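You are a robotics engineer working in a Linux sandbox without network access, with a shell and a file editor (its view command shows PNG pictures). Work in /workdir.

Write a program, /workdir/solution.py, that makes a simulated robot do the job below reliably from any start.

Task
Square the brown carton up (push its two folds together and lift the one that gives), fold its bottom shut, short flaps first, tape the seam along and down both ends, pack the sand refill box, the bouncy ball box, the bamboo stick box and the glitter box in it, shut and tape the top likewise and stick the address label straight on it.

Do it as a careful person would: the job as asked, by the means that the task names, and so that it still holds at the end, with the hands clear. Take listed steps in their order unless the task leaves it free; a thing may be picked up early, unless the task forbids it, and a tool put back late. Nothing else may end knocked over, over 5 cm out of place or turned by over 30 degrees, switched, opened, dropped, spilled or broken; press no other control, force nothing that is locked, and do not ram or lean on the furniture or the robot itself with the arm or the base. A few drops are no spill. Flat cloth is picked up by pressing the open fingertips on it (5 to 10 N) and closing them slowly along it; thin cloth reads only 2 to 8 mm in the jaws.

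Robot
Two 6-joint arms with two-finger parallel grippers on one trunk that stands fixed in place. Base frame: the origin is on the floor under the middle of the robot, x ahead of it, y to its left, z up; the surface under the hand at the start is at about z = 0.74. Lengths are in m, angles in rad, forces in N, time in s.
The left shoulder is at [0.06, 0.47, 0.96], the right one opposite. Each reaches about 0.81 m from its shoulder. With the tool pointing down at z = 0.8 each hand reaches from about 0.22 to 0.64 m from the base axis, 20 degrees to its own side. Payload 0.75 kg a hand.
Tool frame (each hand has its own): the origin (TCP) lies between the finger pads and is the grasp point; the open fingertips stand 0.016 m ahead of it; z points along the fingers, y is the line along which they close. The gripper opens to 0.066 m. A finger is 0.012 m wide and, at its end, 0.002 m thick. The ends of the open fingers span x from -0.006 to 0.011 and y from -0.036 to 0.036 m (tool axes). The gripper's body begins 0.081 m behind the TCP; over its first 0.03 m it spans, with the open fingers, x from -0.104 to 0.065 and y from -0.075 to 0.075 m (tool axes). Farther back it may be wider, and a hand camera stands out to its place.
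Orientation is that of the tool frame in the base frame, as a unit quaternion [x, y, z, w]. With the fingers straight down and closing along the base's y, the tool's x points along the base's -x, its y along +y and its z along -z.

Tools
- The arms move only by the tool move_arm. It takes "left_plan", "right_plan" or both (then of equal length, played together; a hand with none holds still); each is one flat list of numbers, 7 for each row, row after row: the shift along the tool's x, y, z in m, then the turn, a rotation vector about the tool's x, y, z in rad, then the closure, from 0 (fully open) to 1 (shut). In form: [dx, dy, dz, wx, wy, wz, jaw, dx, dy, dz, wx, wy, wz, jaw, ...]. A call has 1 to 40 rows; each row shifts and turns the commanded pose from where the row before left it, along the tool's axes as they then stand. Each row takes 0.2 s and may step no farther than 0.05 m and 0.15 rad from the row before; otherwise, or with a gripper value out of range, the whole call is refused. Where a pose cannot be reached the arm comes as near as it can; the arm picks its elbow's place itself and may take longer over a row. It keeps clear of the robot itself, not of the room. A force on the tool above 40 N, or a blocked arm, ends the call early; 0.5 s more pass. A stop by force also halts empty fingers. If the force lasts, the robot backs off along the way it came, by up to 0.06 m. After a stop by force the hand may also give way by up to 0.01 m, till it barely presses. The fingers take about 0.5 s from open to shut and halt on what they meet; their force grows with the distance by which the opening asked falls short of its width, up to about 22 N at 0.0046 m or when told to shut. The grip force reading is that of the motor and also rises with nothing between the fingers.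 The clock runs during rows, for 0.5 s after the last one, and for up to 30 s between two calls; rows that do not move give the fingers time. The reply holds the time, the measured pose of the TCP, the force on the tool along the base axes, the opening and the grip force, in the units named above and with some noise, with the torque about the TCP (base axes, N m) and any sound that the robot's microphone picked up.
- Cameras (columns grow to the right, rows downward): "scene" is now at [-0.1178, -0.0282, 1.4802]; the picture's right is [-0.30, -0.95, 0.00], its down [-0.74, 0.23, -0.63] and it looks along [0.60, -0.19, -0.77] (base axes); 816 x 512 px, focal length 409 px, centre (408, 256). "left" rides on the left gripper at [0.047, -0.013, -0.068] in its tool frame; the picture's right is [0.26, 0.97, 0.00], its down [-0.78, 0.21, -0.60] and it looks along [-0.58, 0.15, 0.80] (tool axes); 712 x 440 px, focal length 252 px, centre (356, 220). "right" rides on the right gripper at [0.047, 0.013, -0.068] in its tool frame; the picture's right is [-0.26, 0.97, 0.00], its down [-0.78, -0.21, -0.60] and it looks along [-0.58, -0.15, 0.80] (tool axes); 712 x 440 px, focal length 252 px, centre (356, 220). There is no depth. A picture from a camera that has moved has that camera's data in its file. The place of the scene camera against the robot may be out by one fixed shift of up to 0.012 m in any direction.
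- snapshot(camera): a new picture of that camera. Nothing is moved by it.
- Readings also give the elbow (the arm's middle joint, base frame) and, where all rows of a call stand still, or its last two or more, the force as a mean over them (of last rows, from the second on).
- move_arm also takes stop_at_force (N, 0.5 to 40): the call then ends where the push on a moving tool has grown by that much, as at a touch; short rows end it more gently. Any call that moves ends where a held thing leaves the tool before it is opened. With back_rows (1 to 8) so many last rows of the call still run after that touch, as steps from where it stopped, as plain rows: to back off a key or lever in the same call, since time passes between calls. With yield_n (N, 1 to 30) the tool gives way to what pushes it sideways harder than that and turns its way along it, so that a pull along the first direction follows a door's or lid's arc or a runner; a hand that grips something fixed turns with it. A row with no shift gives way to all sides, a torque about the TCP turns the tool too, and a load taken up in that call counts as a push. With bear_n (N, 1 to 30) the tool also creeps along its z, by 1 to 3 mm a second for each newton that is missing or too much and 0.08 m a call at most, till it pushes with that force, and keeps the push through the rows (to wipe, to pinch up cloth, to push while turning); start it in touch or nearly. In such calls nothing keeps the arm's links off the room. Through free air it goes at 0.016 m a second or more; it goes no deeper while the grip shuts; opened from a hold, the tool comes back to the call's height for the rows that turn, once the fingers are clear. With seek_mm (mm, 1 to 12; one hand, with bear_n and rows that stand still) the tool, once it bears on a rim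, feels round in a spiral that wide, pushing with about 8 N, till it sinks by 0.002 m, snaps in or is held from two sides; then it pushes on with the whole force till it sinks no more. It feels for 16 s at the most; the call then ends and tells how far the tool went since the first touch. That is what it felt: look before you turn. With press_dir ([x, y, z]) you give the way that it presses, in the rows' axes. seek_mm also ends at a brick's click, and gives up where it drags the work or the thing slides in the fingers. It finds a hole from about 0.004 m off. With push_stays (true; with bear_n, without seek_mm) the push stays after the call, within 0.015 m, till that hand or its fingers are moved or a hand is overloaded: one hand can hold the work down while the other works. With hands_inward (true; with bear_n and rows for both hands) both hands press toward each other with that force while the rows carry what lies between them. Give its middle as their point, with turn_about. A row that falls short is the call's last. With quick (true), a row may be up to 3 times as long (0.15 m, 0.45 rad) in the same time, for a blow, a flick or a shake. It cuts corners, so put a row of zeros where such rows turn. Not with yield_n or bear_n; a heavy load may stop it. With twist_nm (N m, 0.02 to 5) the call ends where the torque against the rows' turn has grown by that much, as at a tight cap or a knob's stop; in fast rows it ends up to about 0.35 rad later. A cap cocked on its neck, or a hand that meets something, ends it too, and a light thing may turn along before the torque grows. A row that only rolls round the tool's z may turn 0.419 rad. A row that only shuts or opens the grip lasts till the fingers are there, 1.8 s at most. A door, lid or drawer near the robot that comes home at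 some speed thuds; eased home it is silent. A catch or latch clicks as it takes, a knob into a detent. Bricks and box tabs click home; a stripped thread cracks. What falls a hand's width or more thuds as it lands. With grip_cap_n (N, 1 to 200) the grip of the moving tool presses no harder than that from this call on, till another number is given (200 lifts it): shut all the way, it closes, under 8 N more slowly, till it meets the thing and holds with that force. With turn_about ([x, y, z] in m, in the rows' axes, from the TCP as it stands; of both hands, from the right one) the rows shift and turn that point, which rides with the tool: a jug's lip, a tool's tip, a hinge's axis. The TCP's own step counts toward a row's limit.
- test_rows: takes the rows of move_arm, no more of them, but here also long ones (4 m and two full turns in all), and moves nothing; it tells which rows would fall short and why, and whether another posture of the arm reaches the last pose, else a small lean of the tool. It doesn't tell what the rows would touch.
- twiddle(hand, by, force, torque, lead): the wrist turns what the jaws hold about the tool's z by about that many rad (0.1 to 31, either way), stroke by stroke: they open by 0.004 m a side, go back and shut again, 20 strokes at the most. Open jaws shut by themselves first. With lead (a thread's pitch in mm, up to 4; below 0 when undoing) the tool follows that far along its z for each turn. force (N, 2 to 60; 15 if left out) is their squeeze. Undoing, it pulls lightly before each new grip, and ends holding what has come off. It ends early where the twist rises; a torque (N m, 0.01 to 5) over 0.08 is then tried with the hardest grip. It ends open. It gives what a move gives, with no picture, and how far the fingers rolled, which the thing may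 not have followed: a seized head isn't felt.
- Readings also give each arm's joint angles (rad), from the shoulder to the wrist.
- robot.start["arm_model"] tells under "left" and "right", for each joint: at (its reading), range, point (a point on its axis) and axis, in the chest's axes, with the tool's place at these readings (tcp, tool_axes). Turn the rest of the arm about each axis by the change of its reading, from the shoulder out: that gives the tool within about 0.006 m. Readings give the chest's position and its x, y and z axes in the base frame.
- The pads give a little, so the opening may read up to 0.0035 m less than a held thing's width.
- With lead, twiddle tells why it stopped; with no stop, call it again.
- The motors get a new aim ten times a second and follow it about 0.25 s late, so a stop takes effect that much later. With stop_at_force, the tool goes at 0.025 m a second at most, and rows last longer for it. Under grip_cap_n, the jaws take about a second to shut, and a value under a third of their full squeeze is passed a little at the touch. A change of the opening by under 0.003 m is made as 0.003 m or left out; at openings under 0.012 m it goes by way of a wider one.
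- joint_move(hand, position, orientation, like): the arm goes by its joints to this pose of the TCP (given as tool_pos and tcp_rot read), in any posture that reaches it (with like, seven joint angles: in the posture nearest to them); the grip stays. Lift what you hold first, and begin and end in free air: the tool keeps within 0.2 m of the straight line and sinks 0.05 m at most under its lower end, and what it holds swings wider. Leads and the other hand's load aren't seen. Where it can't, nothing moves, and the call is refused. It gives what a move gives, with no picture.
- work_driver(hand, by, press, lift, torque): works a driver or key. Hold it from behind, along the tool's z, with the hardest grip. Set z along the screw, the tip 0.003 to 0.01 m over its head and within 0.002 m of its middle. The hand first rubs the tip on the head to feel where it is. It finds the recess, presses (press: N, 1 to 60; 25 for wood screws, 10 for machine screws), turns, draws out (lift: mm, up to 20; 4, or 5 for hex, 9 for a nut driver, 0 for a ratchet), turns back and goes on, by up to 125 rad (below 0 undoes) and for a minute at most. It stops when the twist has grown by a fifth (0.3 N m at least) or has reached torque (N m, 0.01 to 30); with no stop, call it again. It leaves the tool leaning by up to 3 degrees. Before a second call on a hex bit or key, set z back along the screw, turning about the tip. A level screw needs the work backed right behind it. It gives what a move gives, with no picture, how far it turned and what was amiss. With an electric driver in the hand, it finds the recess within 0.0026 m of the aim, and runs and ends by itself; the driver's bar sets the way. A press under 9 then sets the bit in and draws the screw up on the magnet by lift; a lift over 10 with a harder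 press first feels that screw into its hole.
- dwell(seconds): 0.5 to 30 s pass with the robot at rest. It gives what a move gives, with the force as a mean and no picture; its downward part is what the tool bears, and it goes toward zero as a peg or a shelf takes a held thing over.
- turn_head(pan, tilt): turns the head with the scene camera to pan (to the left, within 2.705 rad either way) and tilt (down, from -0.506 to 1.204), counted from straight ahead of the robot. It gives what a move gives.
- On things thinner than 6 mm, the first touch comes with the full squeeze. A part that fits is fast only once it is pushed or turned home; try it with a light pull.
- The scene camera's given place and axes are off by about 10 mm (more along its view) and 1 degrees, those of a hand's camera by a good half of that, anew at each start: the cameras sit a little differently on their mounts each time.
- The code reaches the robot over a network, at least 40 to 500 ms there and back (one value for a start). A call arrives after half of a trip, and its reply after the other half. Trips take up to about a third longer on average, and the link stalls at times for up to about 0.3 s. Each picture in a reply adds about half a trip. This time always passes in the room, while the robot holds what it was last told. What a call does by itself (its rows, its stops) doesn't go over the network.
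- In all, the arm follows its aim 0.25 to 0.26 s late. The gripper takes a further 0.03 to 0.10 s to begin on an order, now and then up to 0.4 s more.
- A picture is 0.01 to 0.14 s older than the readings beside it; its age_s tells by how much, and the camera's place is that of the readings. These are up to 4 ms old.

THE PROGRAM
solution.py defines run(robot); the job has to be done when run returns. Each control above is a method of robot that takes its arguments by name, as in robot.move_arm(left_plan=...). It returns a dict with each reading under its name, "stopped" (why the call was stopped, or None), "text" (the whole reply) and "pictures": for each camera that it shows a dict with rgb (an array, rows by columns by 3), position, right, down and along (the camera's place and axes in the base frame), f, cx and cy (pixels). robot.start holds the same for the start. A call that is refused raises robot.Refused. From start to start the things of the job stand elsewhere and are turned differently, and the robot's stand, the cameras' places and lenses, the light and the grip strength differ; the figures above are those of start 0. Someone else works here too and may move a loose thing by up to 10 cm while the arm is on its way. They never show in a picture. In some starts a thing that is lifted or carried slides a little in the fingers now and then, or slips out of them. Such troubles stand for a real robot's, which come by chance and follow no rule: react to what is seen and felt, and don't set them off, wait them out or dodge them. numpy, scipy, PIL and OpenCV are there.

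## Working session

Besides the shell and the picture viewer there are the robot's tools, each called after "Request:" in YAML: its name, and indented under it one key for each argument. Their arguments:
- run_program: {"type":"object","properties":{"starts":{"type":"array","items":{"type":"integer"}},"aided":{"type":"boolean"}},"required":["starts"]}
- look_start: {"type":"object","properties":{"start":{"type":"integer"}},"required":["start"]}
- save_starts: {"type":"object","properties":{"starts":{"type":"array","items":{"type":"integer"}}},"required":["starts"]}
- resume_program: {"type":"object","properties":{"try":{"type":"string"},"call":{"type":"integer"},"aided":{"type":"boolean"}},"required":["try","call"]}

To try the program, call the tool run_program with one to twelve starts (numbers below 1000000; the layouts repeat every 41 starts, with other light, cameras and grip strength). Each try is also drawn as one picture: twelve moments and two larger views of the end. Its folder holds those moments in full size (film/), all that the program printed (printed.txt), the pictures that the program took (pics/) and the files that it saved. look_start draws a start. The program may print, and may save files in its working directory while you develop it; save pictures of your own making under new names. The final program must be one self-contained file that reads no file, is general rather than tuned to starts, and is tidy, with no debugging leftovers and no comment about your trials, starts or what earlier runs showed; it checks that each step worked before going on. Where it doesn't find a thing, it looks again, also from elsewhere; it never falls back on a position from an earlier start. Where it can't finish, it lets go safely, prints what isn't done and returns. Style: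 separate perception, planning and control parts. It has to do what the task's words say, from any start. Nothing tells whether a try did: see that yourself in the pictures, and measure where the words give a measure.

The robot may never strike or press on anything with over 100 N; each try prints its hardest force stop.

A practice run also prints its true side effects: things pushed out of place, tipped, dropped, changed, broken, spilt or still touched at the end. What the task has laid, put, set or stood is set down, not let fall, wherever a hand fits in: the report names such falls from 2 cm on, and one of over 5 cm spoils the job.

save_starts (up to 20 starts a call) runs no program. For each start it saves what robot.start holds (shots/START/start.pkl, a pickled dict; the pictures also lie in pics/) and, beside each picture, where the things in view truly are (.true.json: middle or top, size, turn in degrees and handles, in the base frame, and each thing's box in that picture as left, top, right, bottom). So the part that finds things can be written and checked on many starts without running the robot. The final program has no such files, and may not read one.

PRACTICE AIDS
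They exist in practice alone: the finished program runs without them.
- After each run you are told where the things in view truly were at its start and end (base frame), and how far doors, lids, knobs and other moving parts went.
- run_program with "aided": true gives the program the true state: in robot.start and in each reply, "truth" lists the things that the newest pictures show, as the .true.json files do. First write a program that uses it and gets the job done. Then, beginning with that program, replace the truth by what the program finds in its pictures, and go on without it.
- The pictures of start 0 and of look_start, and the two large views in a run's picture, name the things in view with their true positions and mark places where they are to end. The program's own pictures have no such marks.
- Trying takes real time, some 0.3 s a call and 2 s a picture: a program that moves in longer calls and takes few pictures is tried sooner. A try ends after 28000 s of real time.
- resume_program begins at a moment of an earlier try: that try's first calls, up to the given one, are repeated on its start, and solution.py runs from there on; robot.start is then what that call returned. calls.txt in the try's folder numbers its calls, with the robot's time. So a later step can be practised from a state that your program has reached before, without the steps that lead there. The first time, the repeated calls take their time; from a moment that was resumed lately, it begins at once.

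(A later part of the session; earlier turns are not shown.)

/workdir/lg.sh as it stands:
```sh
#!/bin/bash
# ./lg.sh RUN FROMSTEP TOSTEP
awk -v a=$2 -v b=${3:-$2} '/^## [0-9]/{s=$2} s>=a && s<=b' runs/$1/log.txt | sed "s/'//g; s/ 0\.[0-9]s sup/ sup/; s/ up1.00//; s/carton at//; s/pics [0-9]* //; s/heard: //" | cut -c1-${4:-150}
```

View /tmp/a.png

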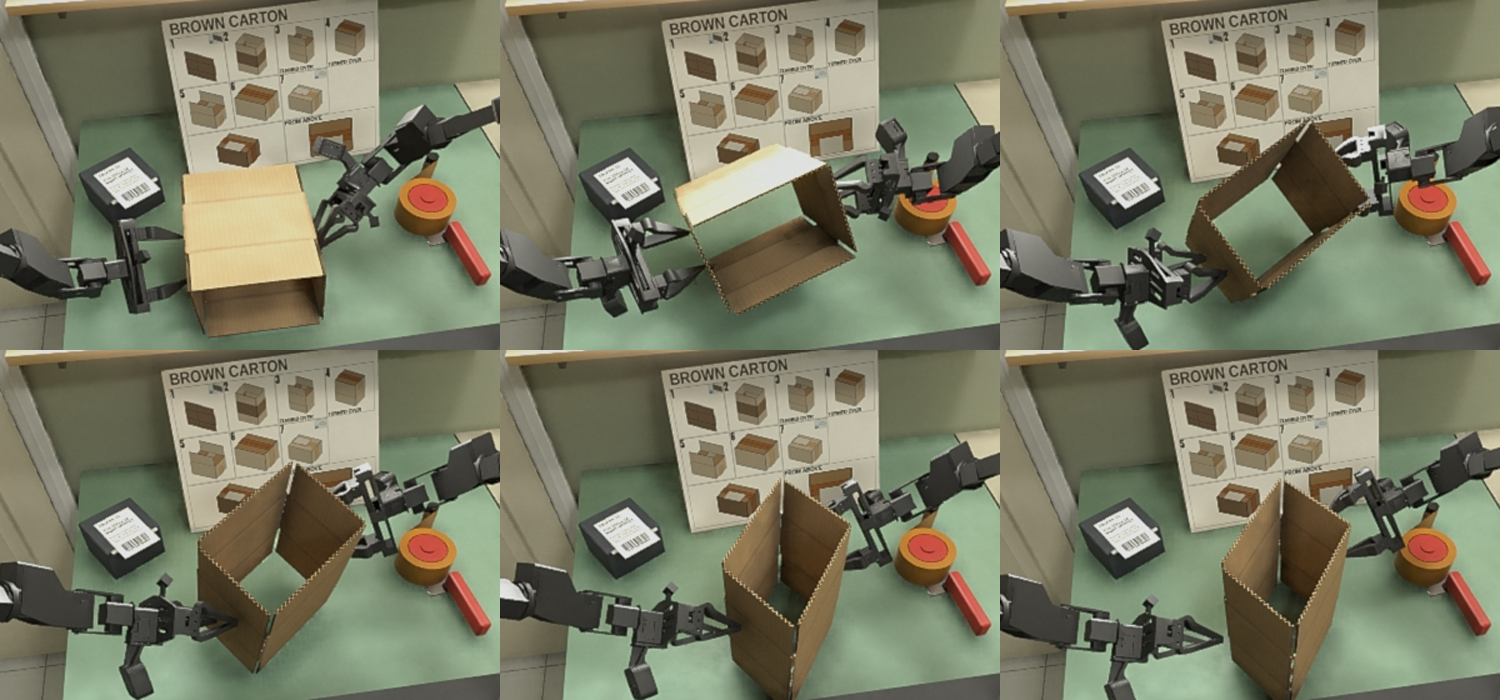

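```bash
cd /workdir && ./lg.sh 061_start7 1 1 | head -8; ./lg.sh 061_start3 6 6 | grep "roll \|rip" | cut -c1-90 | head -32; ./lg.sh 061_start4 3 6 | grep -v "roll \|rip" | cut -c1-120 | awk 'NR==3||NR>5'
```

```text
## 1 make room: t62 call 30 real 91
t68 sl sup0.37 sand r [552 -505 765] moved [210 -715 7]-68.0 err [239 -629 7]-67.9
!! TROUBLE t68 make room the sand refill box is out of reach [move_box:1868, nudge_box:1915]
t77 s sup0.90 [434 -204 746] yaw107 up0.00 th2 fl[0 0 0 0]
t82 sl sup0.70 bamboo [346 35 755] moved [1 -1 0]0.2 err [2 -1 0]-0.5
t102 sl sup0.82 bouncy [451 210 757] moved [-0 0 0]0.7 err [0 -0 0]0.2
t126 sl sup0.79 glitte [508 102 756] moved [-1 1 0]0.7 err [-0 0 0]0.7
!! TROUBLE t146 make room the sand refill box is out of reach [move_box:1868, nudge_box:1915]
t535 roll [-130 -47] [-55 0 0] at [-131 0 -47] trim [1 -0 7] sh0 False
t537 roll [-116 -47] [-55 5 0] at [-110 2 -45] trim [1 -1 6] sh0 False
t538 roll [-116 -47] [-55 8 0] at [-107 2 -41] trim [1 -3 2] sh0 False
t539 roll [-116 -47] [-55 10 0] at [-100 2 -41] trim [1 -4 -1] sh0 False
t540 roll [-116 -47] [-55 12 0] at [-94 3 -43] trim [1 -6 -4] sh0 False
t541 roll [-116 -47] [-55 15 0] at [-89 2 -44] trim [1 -7 -5] sh0 False
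t617 roll [-130 -47] [-55 0 0] at [-131 1 -48] trim [0 -1 8] sh0 False
   t618.0 rip
t618 roll [-116 -47] [-55 5 0] at [-110 4 -45] trim [0 -3 6] sh0 True
t620 roll [-116 -24] [-55 6 0] at [-109 3 -26] trim [0 -5 8] sh0 False
t621 roll [-116 -4] [-52 6 0] at [-108 1 -2] trim [0 -6 6] sh0 False
t624 roll [-100 19] [-10 0 0] at [-101 -1 16] trim [1 -5 8] sh6 False
t625 roll [-88 19] [-3 0 0] at [-88 -1 17] trim [1 -5 9] sh6 False
   t627.6 snap, rip
t628 roll [-50 14] [2 0 -6] at [-52 4 11] trim [2 -7 9] sh6 True
   t637.7 rip
   t639.8 rip
t640 roll [0 14] [8 0 -6] at [-7 1 11] trim [6 -7 9] sh6 True
   t642.0 rip, rip
t642 roll [50 14] [15 0 -6] at [48 -3 11] trim [7 -6 9] sh6 True
   t643.9 rip
t644 roll [93 14] [24 0 -6] at [98 -0 10] trim [4 -6 9] sh6 True
t647 roll [128 -8] [62 0 0] at [127 -3 -7] trim [4 -4 8] sh6 False
   t648.2 rip
t648 roll [116 -8] [62 -8 0] at [106 1 -3] trim [4 -5 5] sh6 True
   t649.8 rip
t650 roll [116 -28] [62 -8 0] at [105 -1 -22] trim [4 -4 2] sh6 True
   t651.3 rip
t651 roll [116 -47] [62 -8 0] at [105 -1 -45] trim [4 -3 1] sh6 True
t656 roll [170 80] [30 0 0] at [171 -0 70] trim [4 -3 7] sh6 False
t290 slr sup0.87 [356 -129 861] yaw154 th68 fl[-0 0 -0 0] err [-4 -0 -1]0.2 th-0 [1 2 1 0] 
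t327 slr sup0.97 [356 -127 862] yaw116 th98 fl[-0 0 -0 0] err [-4 -0 -1]-0.0 th-0 [-1 3 1 -1] 
t346 slr sup0.93 [404 -99 861] yaw90 th98 fl[-0 0 -0 0] err [-4 0 -1]-0.5 th0 [2 -2 0 -3] 
t352 slr sup0.94 [404 -99 861] yaw90 th98 fl[-0 0 -0 0] err [-4 0 -1]-0.2 th0 [2 -2 1 -4] 
t372 slr sup0.94 [405 -98 861] yaw90 th97 fl[-0 0 -0 0] err [-4 -0 -1]-0.3 th0 [1 -2 0 -4] 
## 4 fold the bottoms short flaps: t372 call 204 real 688
t379 slr sup0.92 [405 -98 861] yaw90 th97 fl[-0 0 -0 0] err [-4 -0 -1]-0.1 th0 [2 -2 0 -3] 
t392 slr sup0.92 [426 -72 861] yaw106 th97 fl[-0 0 -0 0] err [-4 0 -1]-0.0 th-0 [2 0 0 -3] 
t398 slr sup0.93 [426 -72 861] yaw106 th97 fl[-0 0 -0 0] err [-4 0 -1]-0.5 th-0 [-1 3 -0 -3] 
t410 slr sup0.92 [383 -108 862] yaw112 th97 fl[-0 0 -0 0] err [-4 0 -1]-0.2 th-0 [-0 3 1 -3] 
t416 slr sup0.93 [383 -108 862] yaw112 th97 fl[-0 0 -0 0] err [-4 0 -1]-0.2 th-0 [-1 3 0 -3] 
t427 slr sup0.95 [382 -99 862] yaw111 th98 fl[-0 0 -0 0] err [-4 0 -1]-0.3 th-0 [1 3 1 -3] 
t436 slr sup0.94 [382 -99 862] yaw111 th98 fl[-0 0 -0 0] err [-4 1 -1]-0.2 th0 [1 3 0 -3] 
t453 slr sup0.93 [382 -100 861] yaw109 th92 fl[74 0 70 0] err [-4 0 -1]0.2 th-0 [-2 0 -1 -1] 
## 5 fold the bottoms long flaps: t453 call 259 real 857
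t471 slr sup0.89 [382 -100 861] yaw109 th92 fl[74 0 70 0] err [-4 -0 -1]0.2 th-1 [-0 -0 1 -1] 
t507 slr sup0.95 [405 -98 861] yaw121 th90 fl[86 40 86 38] err [-2 0 -1]0.1 th-1 [-5 -1 0 2] 
## 6 tape the bottom: t507 call 285 real 968
t518 slr sup0.83 [405 -98 861] yaw121 th90 fl[86 40 86 38] err [-4 -0 -1]-0.3 th0 [-10 1 -3 1] 
t529 slr sup0.78 [372 -116 861] yaw133 th90 fl[86 40 86 37] err [-4 -0 -1]0.1 th1 [-8 1 -4 -0] 
t536 sr sup0.74 gun moved [0 -3 0]0.8 err [-4 -1 0]-0.1
t555 sl sup0.86 [372 -116 861] yaw133 th90 fl[86 40 86 37] err [-2 -1 -1]-0.0 th-1 [-8 -1 -3 -1] 
t555 gun in hand: tilt 28.9 at [50 0 5] o22 f22 true tilt 29.2 (world 84) roller off [-5 6 -4]
   t603.8 snap
t605 sl sup0.86 [361 -104 861] yaw133 th90 fl[90 90 90 90] err [-3 -0 -1]0.2 th-0 [-0 -3 0 -2] 
```

```bash
cd /workdir && wc -l src/*.py && cat src/head.py src/world.py
```

```text
   268 src/ctl.py
   226 src/dev.py
    19 src/head.py
   631 src/job.py
   167 src/kin.py
   131 src/plan.py
   579 src/see.py
   480 src/ways.py
   133 src/world.py
  2634 total
"""Erects, tapes, packs, shuts and labels a carton with two arms.

Parts: geometry and kinematics, a model of the things, perception, planning, control, and the job itself.
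Lengths are in m, forces in N; angles are in rad, except those of flaps, leans and the gun's pitch (degrees).
"""
import re
from contextlib import suppress
from functools import partial
from itertools import product

import cv2
import numpy as np
from scipy.spatial.transform import Rotation


class Trouble(Exception):
    """A step cannot be done as planned."""




# ------------------------------------------------------- model of the things

TABLE, STAND = 0.74, 0.833
BOARD, FLAP = 0.0035, 0.07
LONG, WIDE, HIGH = 0.1, 0.07, 0.0505  # half the carton's inner sizes
ON_FLAPS, ON_BOTTOM = TABLE + HIGH + FLAP, TABLE + HIGH + BOARD / 2  # height of the standing carton's middle
SHORT_FLAPS, LONG_FLAPS = [0, 2], [1, 3]
SAND, BALL, BAMBOO, GLITTER = "sand refill box", "bouncy ball box", "bamboo stick box", "glitter box"
BOX_SIZES = {SAND: (0.08, 0.05, 0.036), BALL: (0.08, 0.05, 0.034), BAMBOO: (0.074, 0.044, 0.03),
             GLITTER: (0.07, 0.046, 0.032)}
LABEL_HALF, LABEL_Z = vec(0.057, 0.038, 0), 0.815
ROLLER, ROLLER_RADIUS = vec(0.235, -0.0335, 0), 0.012  # in the gun's frame, whose origin is the handle's middle
GUN_Z, GUN_PINCH = 0.769, vec(0.05, 0, 0.004)
GUN_GRIP = pose(GUN_PINCH, axes((np.sin(rad(40)), 0, -np.cos(rad(40))), -EY))
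GUN_BALLS = np.array([[-0.045, 0, 0, 0.02], [0.0, 0, 0, 0.02], [0.05, 0, 0, 0.02], [0.12, 0.02, 0, 0.04],
                      [0.15, 0.03, 0, 0.04], [0.18, -0.015, 0, 0.035], [0.225, -0.025, 0, 0.028]])
CORNERS = np.array(list(product((-1, 1), repeat=3)), float)


def block(frame, low, high):
    """A box-shaped obstacle between two corners in a frame: the way into its own frame, and its half sizes."""
    low, high = np.array(low, float), np.array(high, float)
    packed = inv(frame @ pose((low + high) / 2))
    packed[3, :3] = (high - low) / 2
    return packed


class Box:
    """A box that lies on a face; x runs along its length and z points up."""

    def __init__(self, frame, size):
        self.frame, self.size = frame, np.array(size, float)

    def corners(self):
        return apply(self.frame, CORNERS * self.size / 2)

    def block(self):
        return block(self.frame, -self.size / 2, self.size / 2)


class Carton:
    """The carton. Its frame lies in the tube's middle, x along the long walls and z toward the near or upper end.

    `skew` is the angle between the long walls and the end walls. `flaps` holds how far the flaps of the +x, +y, -x
    and -y wall are folded inward, first at the +z end and then at the other.
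    """

    LYING = np.column_stack([EY, -EZ, -EX])

    def __init__(self, frame, skew=np.pi / 2, flaps=None):
        self.frame, self.skew = frame, skew
        self.flaps = np.zeros((2, 4)) if flaps is None else np.array(flaps, float)

    @staticmethod
    def lying_on(ground, skew):
        """The carton on its long wall, whose middle is at `ground`; y there points to the lower fold."""
        return Carton(ground @ pose((0, -WIDE * np.cos(skew), BOARD + WIDE * np.sin(skew)), Carton.LYING), skew)

    def lies(self):
        return self.frame[2, 2] < 0.5

    def ground(self):
        return self.frame @ inv(Carton.lying_on(np.eye(4), self.skew).frame)

    def rim(self):
        return self.frame @ pose(HIGH * EZ)

    def with_flaps(self, short=None, long=None):
        """The same carton with the flaps at its +z end at other angles."""
        flaps = self.flaps.copy()
        for first, angle in enumerate((short, long)):
            if angle is not None:
                flaps[0, first::2] = angle
        return Carton(self.frame, self.skew, flaps)

    def panels(self):
        """The eight corners of each wall and flap."""
        slant, found = vec(np.cos(self.skew), np.sin(self.skew), 0), []
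        walls = [(LONG * EX, WIDE * slant, cross(slant, EZ), HIGH - BOARD), (WIDE * slant, LONG * EX, EY, HIGH)]
        for k, sign in enumerate((1, 1, -1, -1)):
            middle, along, out, hinge = walls[k % 2]
            middle, out = sign * (middle + out * BOARD / 2), sign * out
            found.append(middle + CORNERS @ np.array([along, out * BOARD / 2, hinge * EZ]))
            for end, angle in zip((EZ, -EZ), rad(self.flaps[:, k])):
                reach, face = end * np.cos(angle) - out * np.sin(angle), out * np.cos(angle) + end * np.sin(angle)
                spans = np.array([along - 0.002 * unit(along), face * BOARD / 2, reach * FLAP / 2])
                found.append(middle + hinge * end + reach * FLAP / 2 + CORNERS @ spans)
        return apply(self.frame, np.array(found))

    def block(self):
        corners = apply(inv(self.frame), self.panels().reshape(-1, 3))
        return block(self.frame, corners.min(axis=0), corners.max(axis=0))


class Room:
    """What is known of the things' places."""

    def __init__(self):
        self.carton, self.boxes, self.gun, self.feeder = None, {}, None, None
        self.table_front, self.table_left, self.leaflet_front = 0.26, 0.24, 0.62

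    def furniture(self):
        base = np.eye(4)
        return [block(base, (-0.2, -0.7, 0), (0.187, 0.7, STAND)), block(base, (-0.3, -0.04, 0), (-0.115, 0.04, 1.6)),
                *(block(pose(p), (-0.08, -0.08, -0.2), (0.08, 0.08, 0.01)) for p in SHOULDER.values()),
                block(pose((self.leaflet_front, 0, TABLE), rot_y(0.2)), (0, -0.6, 0), (0.4, 0.15, 0.4))]

    def feeder_blocks(self):
        if self.feeder is None:
            return []
        return [block(self.feeder, (-0.034, -0.06, -0.08), (0.086, 0.06, 0.002)),
                block(self.feeder, (-0.058, -0.039, -0.002), (0, 0.039, 0.002))]

    def gun_blocks(self):
        if self.gun is None:
            return []
        return [block(self.gun, (-0.065, -0.018, -0.03), (0.085, 0.018, 0.016)),
                block(self.gun, (0.085, -0.03, -0.03), (0.187, 0.073, 0.03)),
                block(self.gun, (0.187, -0.047, -0.03), (0.248, 0.005, 0.03))]

    def blocks(self, *without):
        """All obstacles but the named ones ("table", "carton", "gun", "feeder" or a box)."""
        parts = {name: [box.block()] for name, box in self.boxes.items()}
        parts["table"] = [block(np.eye(4), (0.18, -1, 0), (1.2, 0.5, TABLE))]
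        parts["gun"], parts["feeder"] = self.gun_blocks(), self.feeder_blocks()
        parts["carton"] = [] if self.carton is None else [self.carton.block()]
        return np.array(self.furniture() + [b for name, part in parts.items() if name not in without for b in part])

    def inside_table(self, points):
        """How far the points keep from the table's near and left edge."""
        return min(points[:, 0].min() - self.table_front, self.table_left - points[:, 1].max())
```

```bash
cd /workdir && cat src/ctl.py
```

```text
# ----------------------------------------------------------------- control

ROW_SHIFT, ROW_TURN, ROWS_PER_CALL = 0.048, 0.145, 40


def read_pose(reading, hand):
    return pose(reading[hand + "_tool_pos"], Rotation.from_quat(reading[hand + "_tcp_rot"]).as_matrix())


class Arm:
    """One arm: its calibration, and the lead that its commands need to make up for joint friction."""

    def __init__(self, hand, reading):
        self.hand = hand
        self.offset = np.zeros(6)
        self.command = read_pose(reading, hand)
        self.aim = joints_of(reading, hand)
        self.side = np.zeros(6)
        self.bias = np.zeros(6)
        self.load = None
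        self.jaw = 0.0 if reading[hand + "_opening"] > 0.06 else 1.0

    def lag(self, q, side):
        """Reading minus command of each joint when it has last moved to the given side."""
        T, elbow, wrist, _ = chain(self.hand, q)
        out = rot_z(q[0])[:, 0]
        moment = 9.81 * out @ (0.775 * elbow + 1.125 * wrist + 0.07 * T[:3, 2] - 1.9 * SHOULDER[self.hand])
        rising = vec(-3.5, -18 + 1.2 * moment, -10, -1, 0, -4)
        falling = vec(2.5, 4.3 * moment - 1, 4.5, 7, 9, 3.5)
        return 0.0005 * ((1 + side) * rising + (1 - side) * falling) + self.bias

    def lead(self, q):
        """The pose to command so that the joints truly come to q."""
        self.side = np.clip(self.side + (q - self.aim) / 0.002, -1, 1)
        self.aim = q
        return forward(self.hand, q - self.offset - self.lag(q, self.side))


class Rig:
    """Both arms, moved by true poses in the base frame."""

    def __init__(self, robot):
        self.robot = robot
        self.reading = robot.start if "left_tool_pos" in robot.start else robot.dwell(seconds=0.5)
        self.arms = {h: Arm(h, self.reading) for h in HANDS}
        self.sounds = ""

    def joints(self, hand):
        return joints_of(self.reading, hand) + self.arms[hand].offset

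    def pose(self, hand):
        """Where the tool truly is."""
        q = joints_of(self.reading, hand)
        return read_pose(self.reading, hand) @ inv(forward(hand, q)) @ forward(hand, self.joints(hand))

    def aim(self, hand):
        """Where the tool was last sent."""
        return forward(hand, self.arms[hand].aim)

    def force(self, hand):
        return np.array(self.reading[hand + "_force"])

    def opening(self, hand):
        return self.reading[hand + "_opening"]

    def heard(self, sound):
        """Whether the sound was heard since this was last asked."""
        found, self.sounds = sound in self.sounds, ""
        return found

    def wait(self, seconds):
        self.reading = self.robot.dwell(seconds=seconds)

    def set_offset(self, hand, offset):
        arm = self.arms[hand]
        arm.aim, arm.offset = arm.aim + offset - arm.offset, np.array(offset)

    def solve(self, hand, poses):
        """Joint angles along a run of poses."""
        q, out = self.arms[hand].aim, []
        for T in poses:
            q = inverse(hand, T, q, margin=0.0)
            if q is None:
                raise Trouble(f"the {hand} hand cannot reach {np.round(T[:3, 3], 2)}")
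            out.append(q)
        return out

    def sweep(self, hand, *goals):
        """Joint angles along straight lines in joint space through the goals."""
        q, out = self.arms[hand].aim, []
        for goal in goals:
            if np.abs(goal - q).max() < 1e-4 and out:
                continue
            fine = [forward(hand, q + (goal - q) * s) for s in np.linspace(0, 1, 13)]
            widest = np.max([gap(A, B) for A, B in zip(fine, fine[1:])], axis=0) * 12
            n = int(np.ceil(max(widest[0] / 0.042, widest[1] / 0.135, np.abs(goal - q).max() / 0.2, 1)))
            out += [q + (goal - q) * (i + 1) / n for i in range(n)]
            q = goal
        return out

    def play(self, left=None, right=None, persist=False):
        """Run joint paths, both together. Returns why the run was stopped, or None.

        A run goes on where bare fingers have only slid off something; with `persist` also after a stop by force.
        """
        paths = {h: list(p) for h, p in zip(HANDS, (left, right)) if p is not None}
        n = max(map(len, paths.values()))
        last, rows = {h: self.arms[h].command for h in paths}, []
        for i in range(n):
            goal = {h: self.arms[h].lead(p[min(i, len(p) - 1)]) for h, p in paths.items()}
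            parts = max(len(steps(last[h], goal[h], ROW_SHIFT, ROW_TURN)) for h in paths)
            rows += [{h: blend(last[h], goal[h], (k + 1) / parts) for h in paths} for k in range(parts)]
            last = goal
        for _ in range(3):
            stopped, rows = self._run(rows)
            bare = stopped and "left the tool" in stopped and all(self.arms[h].load is None for h in paths)
            if not (bare or persist and stopped and "force" in stopped):
                break
            parts = max(len(steps(self.arms[h].command, rows[0][h], 0.012, 0.06)) for h in paths)
            rows = [{h: blend(self.arms[h].command, rows[0][h], (k + 1) / parts) for h in paths} for k in range(parts)] + rows[1:]
        if not stopped:
            for hand, path in paths.items():
                self.arms[hand].aim = path[-1]
        return stopped

    def _run(self, rows):
        """Why the rows were stopped, if they were, and those that are left."""
        for i in range(0, len(rows), ROWS_PER_CALL):
            stopped = self._call(rows[i:i + ROWS_PER_CALL])
            if stopped:
                row = re.search(r"row (\d+)", stopped)
                return stopped, rows[min(i + (int(row[1]) - 1 if row else 0), len(rows) - 1):]
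        return None, []

    def _call(self, rows):
        plans, began = {}, {h: self.arms[h].command for h in rows[0]}
        for hand in began:
            arm, plan = self.arms[hand], []
            for row in rows:
                step = inv(arm.command) @ row[hand]
                plan += [*step[:3, 3], *turn_of(step[:3, :3]), arm.jaw]
                arm.command = row[hand]
            plans[hand + "_plan"] = [float(v) for v in plan]
        self.reading = self.robot.move_arm(**plans)
        self.sounds += "".join(line for line in self.reading["text"].splitlines() if "heard" in line)
        stopped = self.reading["stopped"]
        behind = np.max([gap(read_pose(self.reading, h), self.arms[h].command) for h in began], axis=0)
        if not stopped and (behind[0] > 0.07 or behind[1] > 0.25):
            stopped = "the arm fell short"
        if stopped:
            for hand in began:
                self._resume(hand, [began[hand]] + [row[hand] for row in rows], "row's line" in stopped)
        return stopped

    def _resume(self, hand, way, on_the_way):
        """Take up the command where a stop has left it."""
        arm, at = self.arms[hand], read_pose(self.reading, hand)
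        arm.command = at
        if on_the_way:
            fine = [blend(A, B, s) for A, B in zip(way, way[1:]) for s in np.linspace(0, 1, 11)]
            arm.command = min(fine, key=lambda T: np.dot(gap(T, at), (1, 0.05)))
        arm.aim, arm.side = self.joints(hand), np.zeros(6)

    def go(self, left=None, right=None, shift=0.03, angle=0.12, persist=False):
        """Move in straight lines to a pose, or through a list of poses; both hands keep in step."""
        runs = {h: [self.aim(h)] + (T if isinstance(T, list) else [T]) for h, T in zip(HANDS, (left, right)) if T is not None}
        poses = {h: [] for h in runs}
        for i in range(1, min(map(len, runs.values()))):
            n = max(len(steps(run[i - 1], run[i], shift, angle)) for run in runs.values())
            for h, run in runs.items():
                poses[h] += [blend(run[i - 1], run[i], (k + 1) / n) for k in range(n)]
        return self.play(**{h: self.solve(h, run) for h, run in poses.items()}, persist=persist)

    def travel(self, blocks, left=None, right=None):
        """Take the arms to the given joint angles by ways that keep clear of the obstacles and of each other."""
        now, failure = {h: self.arms[h].aim for h in HANDS}, None
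        goals = {h: q for h, q in zip(HANDS, (left, right)) if q is not None and np.abs(q - now[h]).max() > 1e-3}
        for order in (list(goals), list(goals)[::-1]):
            stand, ways = dict(now), {}
            try:
                for hand in order:
                    other = HANDS[hand == "left"]
                    ways[hand] = free_way(hand, now[hand], goals[hand], blocks,
                                          arm_balls(other, stand[other], self.arms[other].load), self.arms[hand].load)
                    stand[hand] = goals[hand]
                break
            except Trouble as why:
                ways, failure = None, why
        if ways is None:
            raise failure
        if len(ways) == 2 and all(now[h][4] * goals[h][4] > 0 for h in HANDS):
            paths = {h: self.sweep(h, *ways[h][1:]) for h in HANDS}
            together = [[arm_balls(h, paths[h][min(i, len(paths[h]) - 1)], self.arms[h].load) for h in HANDS]
                        for i in range(max(map(len, paths.values())))]
            if min(separation(*pair) for pair in together) > min(0.03, separation(*together[-1]) - 0.005):
                return self._unhindered(self.play(**paths))
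        for hand, corners in ways.items():
            if corners[0][4] * corners[-1][4] < 0:
                self._unhindered(self.play(**{hand: self.sweep(hand, *corners[1:3])}))
                self.jump(hand, corners[3])
                corners = corners[3:]
            self._unhindered(self.play(**{hand: self.sweep(hand, *corners[1:])}))

    @staticmethod
    def _unhindered(stopped):
        if stopped:
            raise Trouble("an arm was stopped on its way")

    def begin(self, blocks, work_blocks, options, goals):
        """Choose each hand's best option (key, poses), travel to its first pose and return the keys.

        `goals` holds joint angles for a hand that has no options.
        """
        keys, goals = {}, dict(goals)
        for hand, own in options.items():
            merit, keys[hand], goals[hand] = choose(hand, own, work_blocks, self.arms[hand].aim)
            if merit <= -0.25:
                raise Trouble(f"the {hand} hand cannot work at {np.round(own[0][1][-1][:3, 3], 2)}")
        self.travel(blocks, **goals)
        return keys

    def press(self, hand, poses, point, force):
        """Follow a close run of poses while a point of the tool pushes with a force, or with one for each pose."""
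        forces = np.broadcast_to(force, (len(poses), 3))
        return self.play(**{hand: [pushing(hand, q, point, f) for q, f in zip(self.solve(hand, poses), forces)]})

    def jump(self, hand, q):
        """Let the robot take the arm by its joints to q, also into another posture."""
        arm = self.arms[hand]
        before, T = (arm.aim, arm.side), arm.lead(q)
        like = np.insert((q - arm.offset) * JOINT_SIGN[hand], 2, 0.0)
        try:
            self.reading = self.robot.joint_move(hand=hand, position=T[:3, 3].tolist(), like=like.tolist(),
                                                 orientation=Rotation.from_matrix(T[:3, :3]).as_quat().tolist())
        except self.robot.Refused as why:
            arm.aim, arm.side = before
            raise Trouble(f"the {hand} arm cannot change its posture: {why}")
        arm.command = T

    def settle(self, *hands, within=0.0015, tries=2):
        """In free air, bring the hands onto their aims and learn what the joints lag."""
        for _ in range(tries):
            paths = {}
            for hand in hands:
                arm, q = self.arms[hand], self.joints(hand)
                if np.dot(gap(self.pose(hand), self.aim(hand)), (1, 0.05)) > within:
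                    miss = arm.aim - q
                    arm.bias = np.clip(arm.bias - 0.7 * miss * (np.abs(arm.side) > 0.9), -0.012, 0.012)
                    arm.side = np.where(np.abs(miss) > 0.0015, np.sign(miss), arm.side)
                    paths[hand] = [arm.aim]
            if not paths:
                return
            self.play(**paths)

    def grip(self, left=None, right=None):
        """Set the fingers' opening in m and wait for them."""
        paths = {}
        for hand, width in zip(HANDS, (left, right)):
            if width is not None:
                self.set_jaw(hand, width)
                paths[hand] = [self.arms[hand].aim] * 2
        return self.play(**paths)

    def set_jaw(self, hand, width):
        """Set the fingers' opening in m for the next move."""
        self.arms[hand].jaw = float(np.clip(1 - width / JAW_SPAN, 0, 1))
```

```bash
cd /workdir && sed -n 1,330p src/job.py
```

```text
# --------------------------------------------------------------- the job

def near(A, B, distance=0.02, angle=0.2):
    d, a = gap(A, B)
    return d < distance and a < angle


class Job:
    def __init__(self, robot):
        self.rig, self.room = Rig(robot), Room()
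        self.eyes, self.troubles = Eyes(robot, self.rig, self.room), (Trouble, robot.Refused)
        self.gun_home, self.gun_grip, self.floors = None, None, {1: 0.0, -1: 0.0}

    def steps(self):
        def shutting(end):
            return [(f"fold the {end}'s short flaps", self.fold_short_flaps), (f"fold the {end}'s long flaps", self.fold_long_flaps),
                    (f"tape the {end}", self.tape), ("put the tape gun back", self.return_gun)]

        return [("look round", self.look_round), ("make room", self.park_boxes), ("square the carton up", self.square_up),
                ("stand the carton up", self.stand_up), *shutting("bottom"), ("turn the carton over", self.turn_over),
                ("spread the top flaps", self.spread_flaps), ("pack the boxes", self.pack), *shutting("top"),
                ("stick the label on", self.label), ("take the hands away", self.stand_back)]

    def attempt(self, step):
        """Do a step, afresh if it goes wrong. Returns why it could not be done, or None."""
        failure = None
        for _ in range(3):
            try:
                return step()
            except self.troubles as why:
                failure = why
            self.let_go()
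        return failure

    def let_go(self):
        """Put the gun back, free the hands and look at the carton anew."""
        rig = self.rig
        with suppress(*self.troubles):
            if self.gun_grip is not None:
                self.put_gun_back()
        for hand in HANDS:
            with suppress(*self.troubles):
                if rig.arms[hand].load is None:
                    rig.grip(**{hand: max(rig.opening(hand), 0.03)})
                    rig.go(**{hand: lifted(backed(rig.aim(hand), 0.04), 0.02)}, shift=0.015)
        with suppress(*self.troubles):
            self.stand_back()
            if self.room.carton is not None:
                self.eyes.carton()

    # moving up to the work

    def stand_back(self):
        self.rig.travel(self.room.blocks(), **{hand: aside(self.rig.arms[hand].aim) for hand in HANDS})

    def reach(self, touching, stay=False, **options):
        """Go to the best of each hand's options; a hand without any stands back, unless it is to stay."""
        rest = {} if stay else {hand: aside(self.rig.arms[hand].aim) for hand in HANDS if hand not in options}
        return self.rig.begin(self.room.blocks(), self.room.blocks(*touching), options, rest)

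    def reach_carton(self, options_for, touching=("carton",)):
        """Bring the hands before the carton as it is now. Returns the carton and the keys of the chosen options."""
        for _ in range(4):
            planned = self.room.carton
            keys = self.reach(touching, **options_for(planned))
            carton = self.eyes.carton()
            if near(carton.frame, planned.frame):
                return carton, keys
        raise Trouble("the carton does not keep its place")

    def reach_runs(self, runs_for, touching=("carton",)):
        def options_for(carton):
            return {hand: [(None, run)] for hand, run in zip(HANDS, runs_for(carton)) if run}
        return self.reach_carton(options_for, touching)[0]

    def look_round(self):
        self.eyes.survey(self.stand_back)

    # the boxes

    def move_box(self, name, hands, grips_of, spots, touching=(), rise=0.08):
        """Carry a box to one of the spots and set it down; True if it was held all the way."""
        rig, room = self.rig, self.room
        for _ in range(5):
            box = room.boxes[name]
            merit, hand, grip, held, spot = plan_transfer(box, hands, list(grips_of(box)), spots,
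                                                          room.blocks(name, "table"), room.blocks(name, *touching))
            if merit <= 0.1:
                self.nudge_box(name, list(grips_of(box)), spots)
                continue
            rig.set_jaw(hand, JAW_SPAN)
            self.reach((name, "table"), **{hand: [(None, [lifted(box.frame @ grip, 0.06), box.frame @ grip])]})
            seen = self.eyes.box(name)
            if near(seen.frame, box.frame):
                break
        else:
            raise Trouble(f"the {name} does not keep its place")
        taken = seen.frame @ grip
        rig.go(**{hand: lifted(taken, 0.026)})
        rig.settle(hand)
        rig.go(**{hand: taken}, shift=0.015)
        rig.grip(**{hand: 0})
        rig.go(**{hand: lifted(taken, 0.06)})

        def holding():
            return abs(rig.opening(hand) - box.size[1]) < 0.008

        put = lifted(spot, box.size[2] / 2) @ held
        try:
            if holding():
                del room.boxes[name]
                rig.arms[hand].load = balls_in_hand(held, box_balls(box))
                self.reach(touching, stay=True, **{hand: [(None, [lifted(put, rise), put])]})
                rig.go(**{hand: lifted(put, 0.015)})
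                rig.settle(hand)
        except Trouble:
            if holding():
                raise
        finally:
            room.boxes[name] = box
        carried = holding()
        if carried:
            rig.go(**{hand: lifted(put, 0.001)}, shift=0.007)
            room.boxes[name] = Box(put @ inv(held), box.size)
            rig.grip(**{hand: box.size[1] + 0.012})
            rig.go(**{hand: lifted(put, rise)})
        rig.arms[hand].load = None
        return carried

    def nudge_box(self, name, grips, spots):
        """Slide a box with the fingertips to where it can be gripped."""
        rig, room, box = self.rig, self.room, self.room.boxes[name]
        shifts = sorted((vec(x, y, 0) for x, y in product((-0.03, -0.06, -0.09, 0), (0, 0.04, -0.04, 0.08, -0.08))), key=np.linalg.norm)
        merit, shift = best_place(partial(nudge_merit, room, name, grips, spots), shifts[1:], 0.6)
        if merit <= 0.1:
            raise Trouble(f"the {name} is out of reach")
        options = list(nudge_runs(box, shift))
        hand = max(HANDS, key=lambda h: choose(h, options, room.blocks(name))[0])
        rig.set_jaw(hand, 0)
        run = self.reach((name,), **{hand: options})[hand]
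        if near(self.eyes.box(name).frame, box.frame, 0.008):
            rig.go(**{hand: backed(run[0], 0.008)})
            rig.settle(hand)
            rig.press(hand, run[:1] * 2 + run, vec(0, 0, TIP), -6 * EZ)
            rig.go(**{hand: [lifted(run[-1], 0.012), lifted(run[-1], 0.06)]})
            room.boxes[name] = Box(shifted(box.frame, shift), box.size)
            self.eyes.box(name)

    def park_boxes(self):
        """Set the boxes on the robot's stand, out of the carton's way."""
        room, grips_of = self.room, partial(box_grips, leans=(0, 15, -15, 30, -30), rolls=(0, 14, -14))
        for _ in range(10):
            waiting = [name for name, box in room.boxes.items() if box.frame[2, 3] < STAND]
            if not waiting:
                return
            free = sorted(PARKING, key=lambda spot: any(gap(spot, box.frame)[0] < 0.07 for box in room.boxes.values()))
            spots = [free[0], free[0] @ level(0, 0, 0, np.pi)]
            name = max(waiting, key=lambda n: plan_transfer(room.boxes[n], HANDS, list(grips_of(room.boxes[n])), spots,
                                                            room.blocks(n, "table"), room.blocks(n))[0])
            if not self.move_box(name, HANDS, grips_of, spots, rise=0.05):
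                self.stand_back()
                self.eyes.box(name)
        raise Trouble("the boxes cannot be held")

    def pack(self):
        room, floors = self.room, self.floors
        for name, end in [stack for stack in STACKS if stack[0] in room.boxes]:
            for _ in range(4):
                spot = room.carton.frame @ level(end * 0.046, 0, 2 * BOARD - HIGH + floors[end], np.pi * (end < 0))
                grips_of = lambda box: box_grips(box, leans=(-14,))
                if self.move_box(name, ("right",), grips_of, [spot], ("carton", "table", *BOX_SIZES), rise=0.16 - floors[end]):
                    break
                self.stand_back()
                self.eyes.box(name)
            else:
                raise Trouble(f"the {name} cannot be held")
            box = room.boxes.pop(name)
            floors[end] += box.size[2]
            self.eyes.shows(name, box)
            self.eyes.carton()

    # squaring up

    def place_flat(self):
        """Slide the flat carton to where both hands can get at its folds."""
        rig, room = self.rig, self.room
        merit_of = partial(squeeze_merit, room)
        if merit_of(room.carton.ground()) >= 0.35:
            return
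        best, goal = best_place(merit_of, places_round(SQUEEZING_PLACE, TABLE, (0.02, 0.025, 8)), 0.65)
        for _ in range(7):
            start = room.carton.ground()
            if merit_of(start) >= min(0.35, best - 0.15):
                return
            way, blocks = [start] + through(drag_way(room, start, goal), 0.02, 0.08), room.blocks("carton", "table")
            parts = [(hand, list(drag_runs(way[:max(2, int(share * len(way)))]))) for share in (1, 0.6, 0.3) for hand in HANDS[::-1]]
            hand, options = best_place(lambda part: choose(*part, blocks)[0], parts, 0.4)[1]
            rig.set_jaw(hand, JAW_SPAN)
            run = self.reach(("carton", "table"), **{hand: options})[hand]
            if not near(self.eyes.carton().ground(), start):
                continue
            rig.go(**{hand: lifted(run[0], 0.008)})
            rig.press(hand, run[:1] * 2 + run, vec(0, 0, TIP), -9 * EZ)
            rig.go(**{hand: [lifted(run[-1], 0.012), lifted(run[-1], 0.07)]})
            room.carton = Carton.lying_on(run[-1] @ inv(run[0]) @ start, room.carton.skew)
            self.eyes.carton()

    def squeeze(self, higher):
        """Push the folds together and lift the right one."""
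        rig = self.rig
        rig.set_jaw("left", JAW_SPAN)
        rig.set_jaw("right", JAW_SPAN)
        ground = self.reach_runs(lambda c: squeeze_runs(c.ground()), ("carton", "table")).ground()
        left, right = partial(poke, ground, "left"), partial(poke, ground, "right")

        def tips():
            return [apply(inv(ground) @ rig.pose(hand), (-0.006, 0, TIP)) for hand in HANDS]

        rig.go(left=left(0.11, 0.012), right=right(-0.254, 0.016))
        rig.settle(*HANDS)
        rig.go(left=left(0.11, -0.0045), right=right(-0.254, 0), shift=0.006)
        low, high = tips()[0][2] - 0.0055, tips()[1][2] + 0.005 + higher
        rig.go(left=left(0.11, low), right=right(-0.254, high))
        rig.settle("right", within=0.001)
        for k in range(7):
            y = -0.212 + 0.006 * k
            rig.go(left=left(0.102 - 0.002 * k, low), right=right(y, high), shift=0.008)
            if max(np.linalg.norm(rig.force(hand)) for hand in HANDS) > 27:
                break
        began = tips()[1][1]

        def rising(skew, share):
            return right(began + 2 * WIDE * (1 - np.cos(rad(skew))) + share * (y - began),
                         high + 2 * WIDE * np.sin(rad(skew)) - 0.005)

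        rig.go(right=[rising(*k) for k in ((4, 1), (8, 1), (14, 0.95), (22, 0.85), (30, 0.7))], shift=0.004)
        stop = tips()[0][1]
        if self.eyes.carton(skews=(2, 18, 32, 46)).skew < rad(15):
            rig.go(left=left(stop + 0.02, 0.04), right=right(-0.26, 0.08))
            return
        ground = ground @ pose((0, stop - WALL, 0))
        for skew in (48, 60, 70, 78):
            rig.go(left=poke(ground, "left", WALL - 0.004, low - 0.001, 17 + 0.46 * (skew - 30)),
                   right=bend(ground, skew, -0.009), shift=0.012)
        rig.go(right=[bend(ground, 60, 0.005), bend(ground, 45, 0.02)])
        rig.go(left=poke(ground, "left", WALL + 0.025, 0.03, 35))
        self.eyes.carton(skews=(2, 18, 32, 46))

    def bend_over(self, seconds):
        """Bend the carton beyond square, so that it springs back to square."""
        rig = self.rig
        rig.set_jaw("left", JAW_SPAN)
        rig.set_jaw("right", ASTRIDE)
        carton, keys = self.reach_carton(lambda c: bending_options(c.ground(), deg(c.skew)), ("carton", "table"))
        ground, first = carton.ground(), deg(carton.skew)
        stop, astride = partial(stop_at_fold, ground), partial(straddle, ground, keys["right"])

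        def swing(skews, *pushes):
            """Take the fold through the skews while pushing along the end wall."""
            forces = [push * ground[:3, :3] @ rot_x(-rad(skew)) @ EY
                      for skew, push in zip(skews, np.interp(skews, np.sort(skews[[0, -1]]), pushes))]
            rig.press("right", [astride(skew) for skew in skews], vec(0, 0, TIP), forces)

        rig.go(left=stop(0, 0.012), right=backed(astride(first), 0.012))
        rig.settle(*HANDS)
        rig.go(left=stop(-0.001, -0.001), right=astride(first), shift=0.006)
        swing(np.linspace(first, 60, 8), 4, 9)
        swing(np.linspace(60, 93, 8), 9, 10)
        rig.go(left=[stop(0.02, 0.015), stop(0.05, 0.03), stop(0.13, 0.07)])
        swing(np.linspace(93, OVER_BENT, 10), 10, 7)
        rig.wait(seconds)
        swing(np.linspace(OVER_BENT, 88, 10), 0, 5)
        rig.go(right=backed(astride(84), 0.04), shift=0.012)
        self.room.carton = Carton.lying_on(ground, rad(88))
        self.eyes.carton(skews=(40, 72, 88, 104))

    def square_up(self):
        for higher in (0, -0.002, 0.002, -0.001, 0.001):
            if self.room.carton.skew > rad(12):
                break
            self.place_flat()
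            self.squeeze(higher)
        for seconds in (18, 15, 30):
            if not rad(12) < self.room.carton.skew < rad(81):
                break
            self.bend_over(seconds)
        if self.room.carton.skew < rad(74):
            raise Trouble("the carton does not come square")

    # carrying the carton

    def carry(self, clamps_for):
        rig = self.rig
        rig.set_jaw("left", JAW_SPAN)
        rig.set_jaw("right", JAW_SPAN)
        planned = {}

        def options_for(carton):
            planned.update(clamps_for(carton))
            return planned

        carton, keys = self.reach_carton(options_for, ("carton", "table"))
        fresh = clamps_for(carton)
        left, right = (fresh[h][[key for key, _ in planned[h]].index(keys[h])][0] for h in HANDS)
        rig.go(left=left.before[1], right=right.before[1])
        rig.settle(*HANDS)
        rig.go(left=left.run[0], right=right.run[0], shift=0.006)
        rig.go(left=left.run[1:], right=right.run[1:], shift=0.03, angle=0.14, persist=True)
        rig.go(left=left.after[0], right=right.after[0], shift=0.008)
        rig.go(left=left.after[1], right=right.after[1])

    def place_for(self, merit_of, preferred, height, spans=(0.012, 0.02, 4), enough=0.6):
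        merit, place = best_place(partial(merit_of, self.room), places_round(preferred, height, spans), enough)
        if merit <= 0:
            raise Trouble("there is no place at which the hands can work on the carton")
        return place

    def set_for(self, merit_of, preferred, least=0.25, **search):
        """Slide the standing carton to a better place, unless the hands can work well where it is."""
        for wanted in (least, 0.1, 0):
            frame = self.room.carton.frame
            if merit_of(self.room, frame) > wanted:
                return
            place = self.place_for(merit_of, preferred, frame[2, 3], **search)
            if not near(frame, place, 0.005, 0.025):
                self.carry(partial(sliding, place=place, height=0.02))
                self.room.carton.frame = place
                self.eyes.carton()
```

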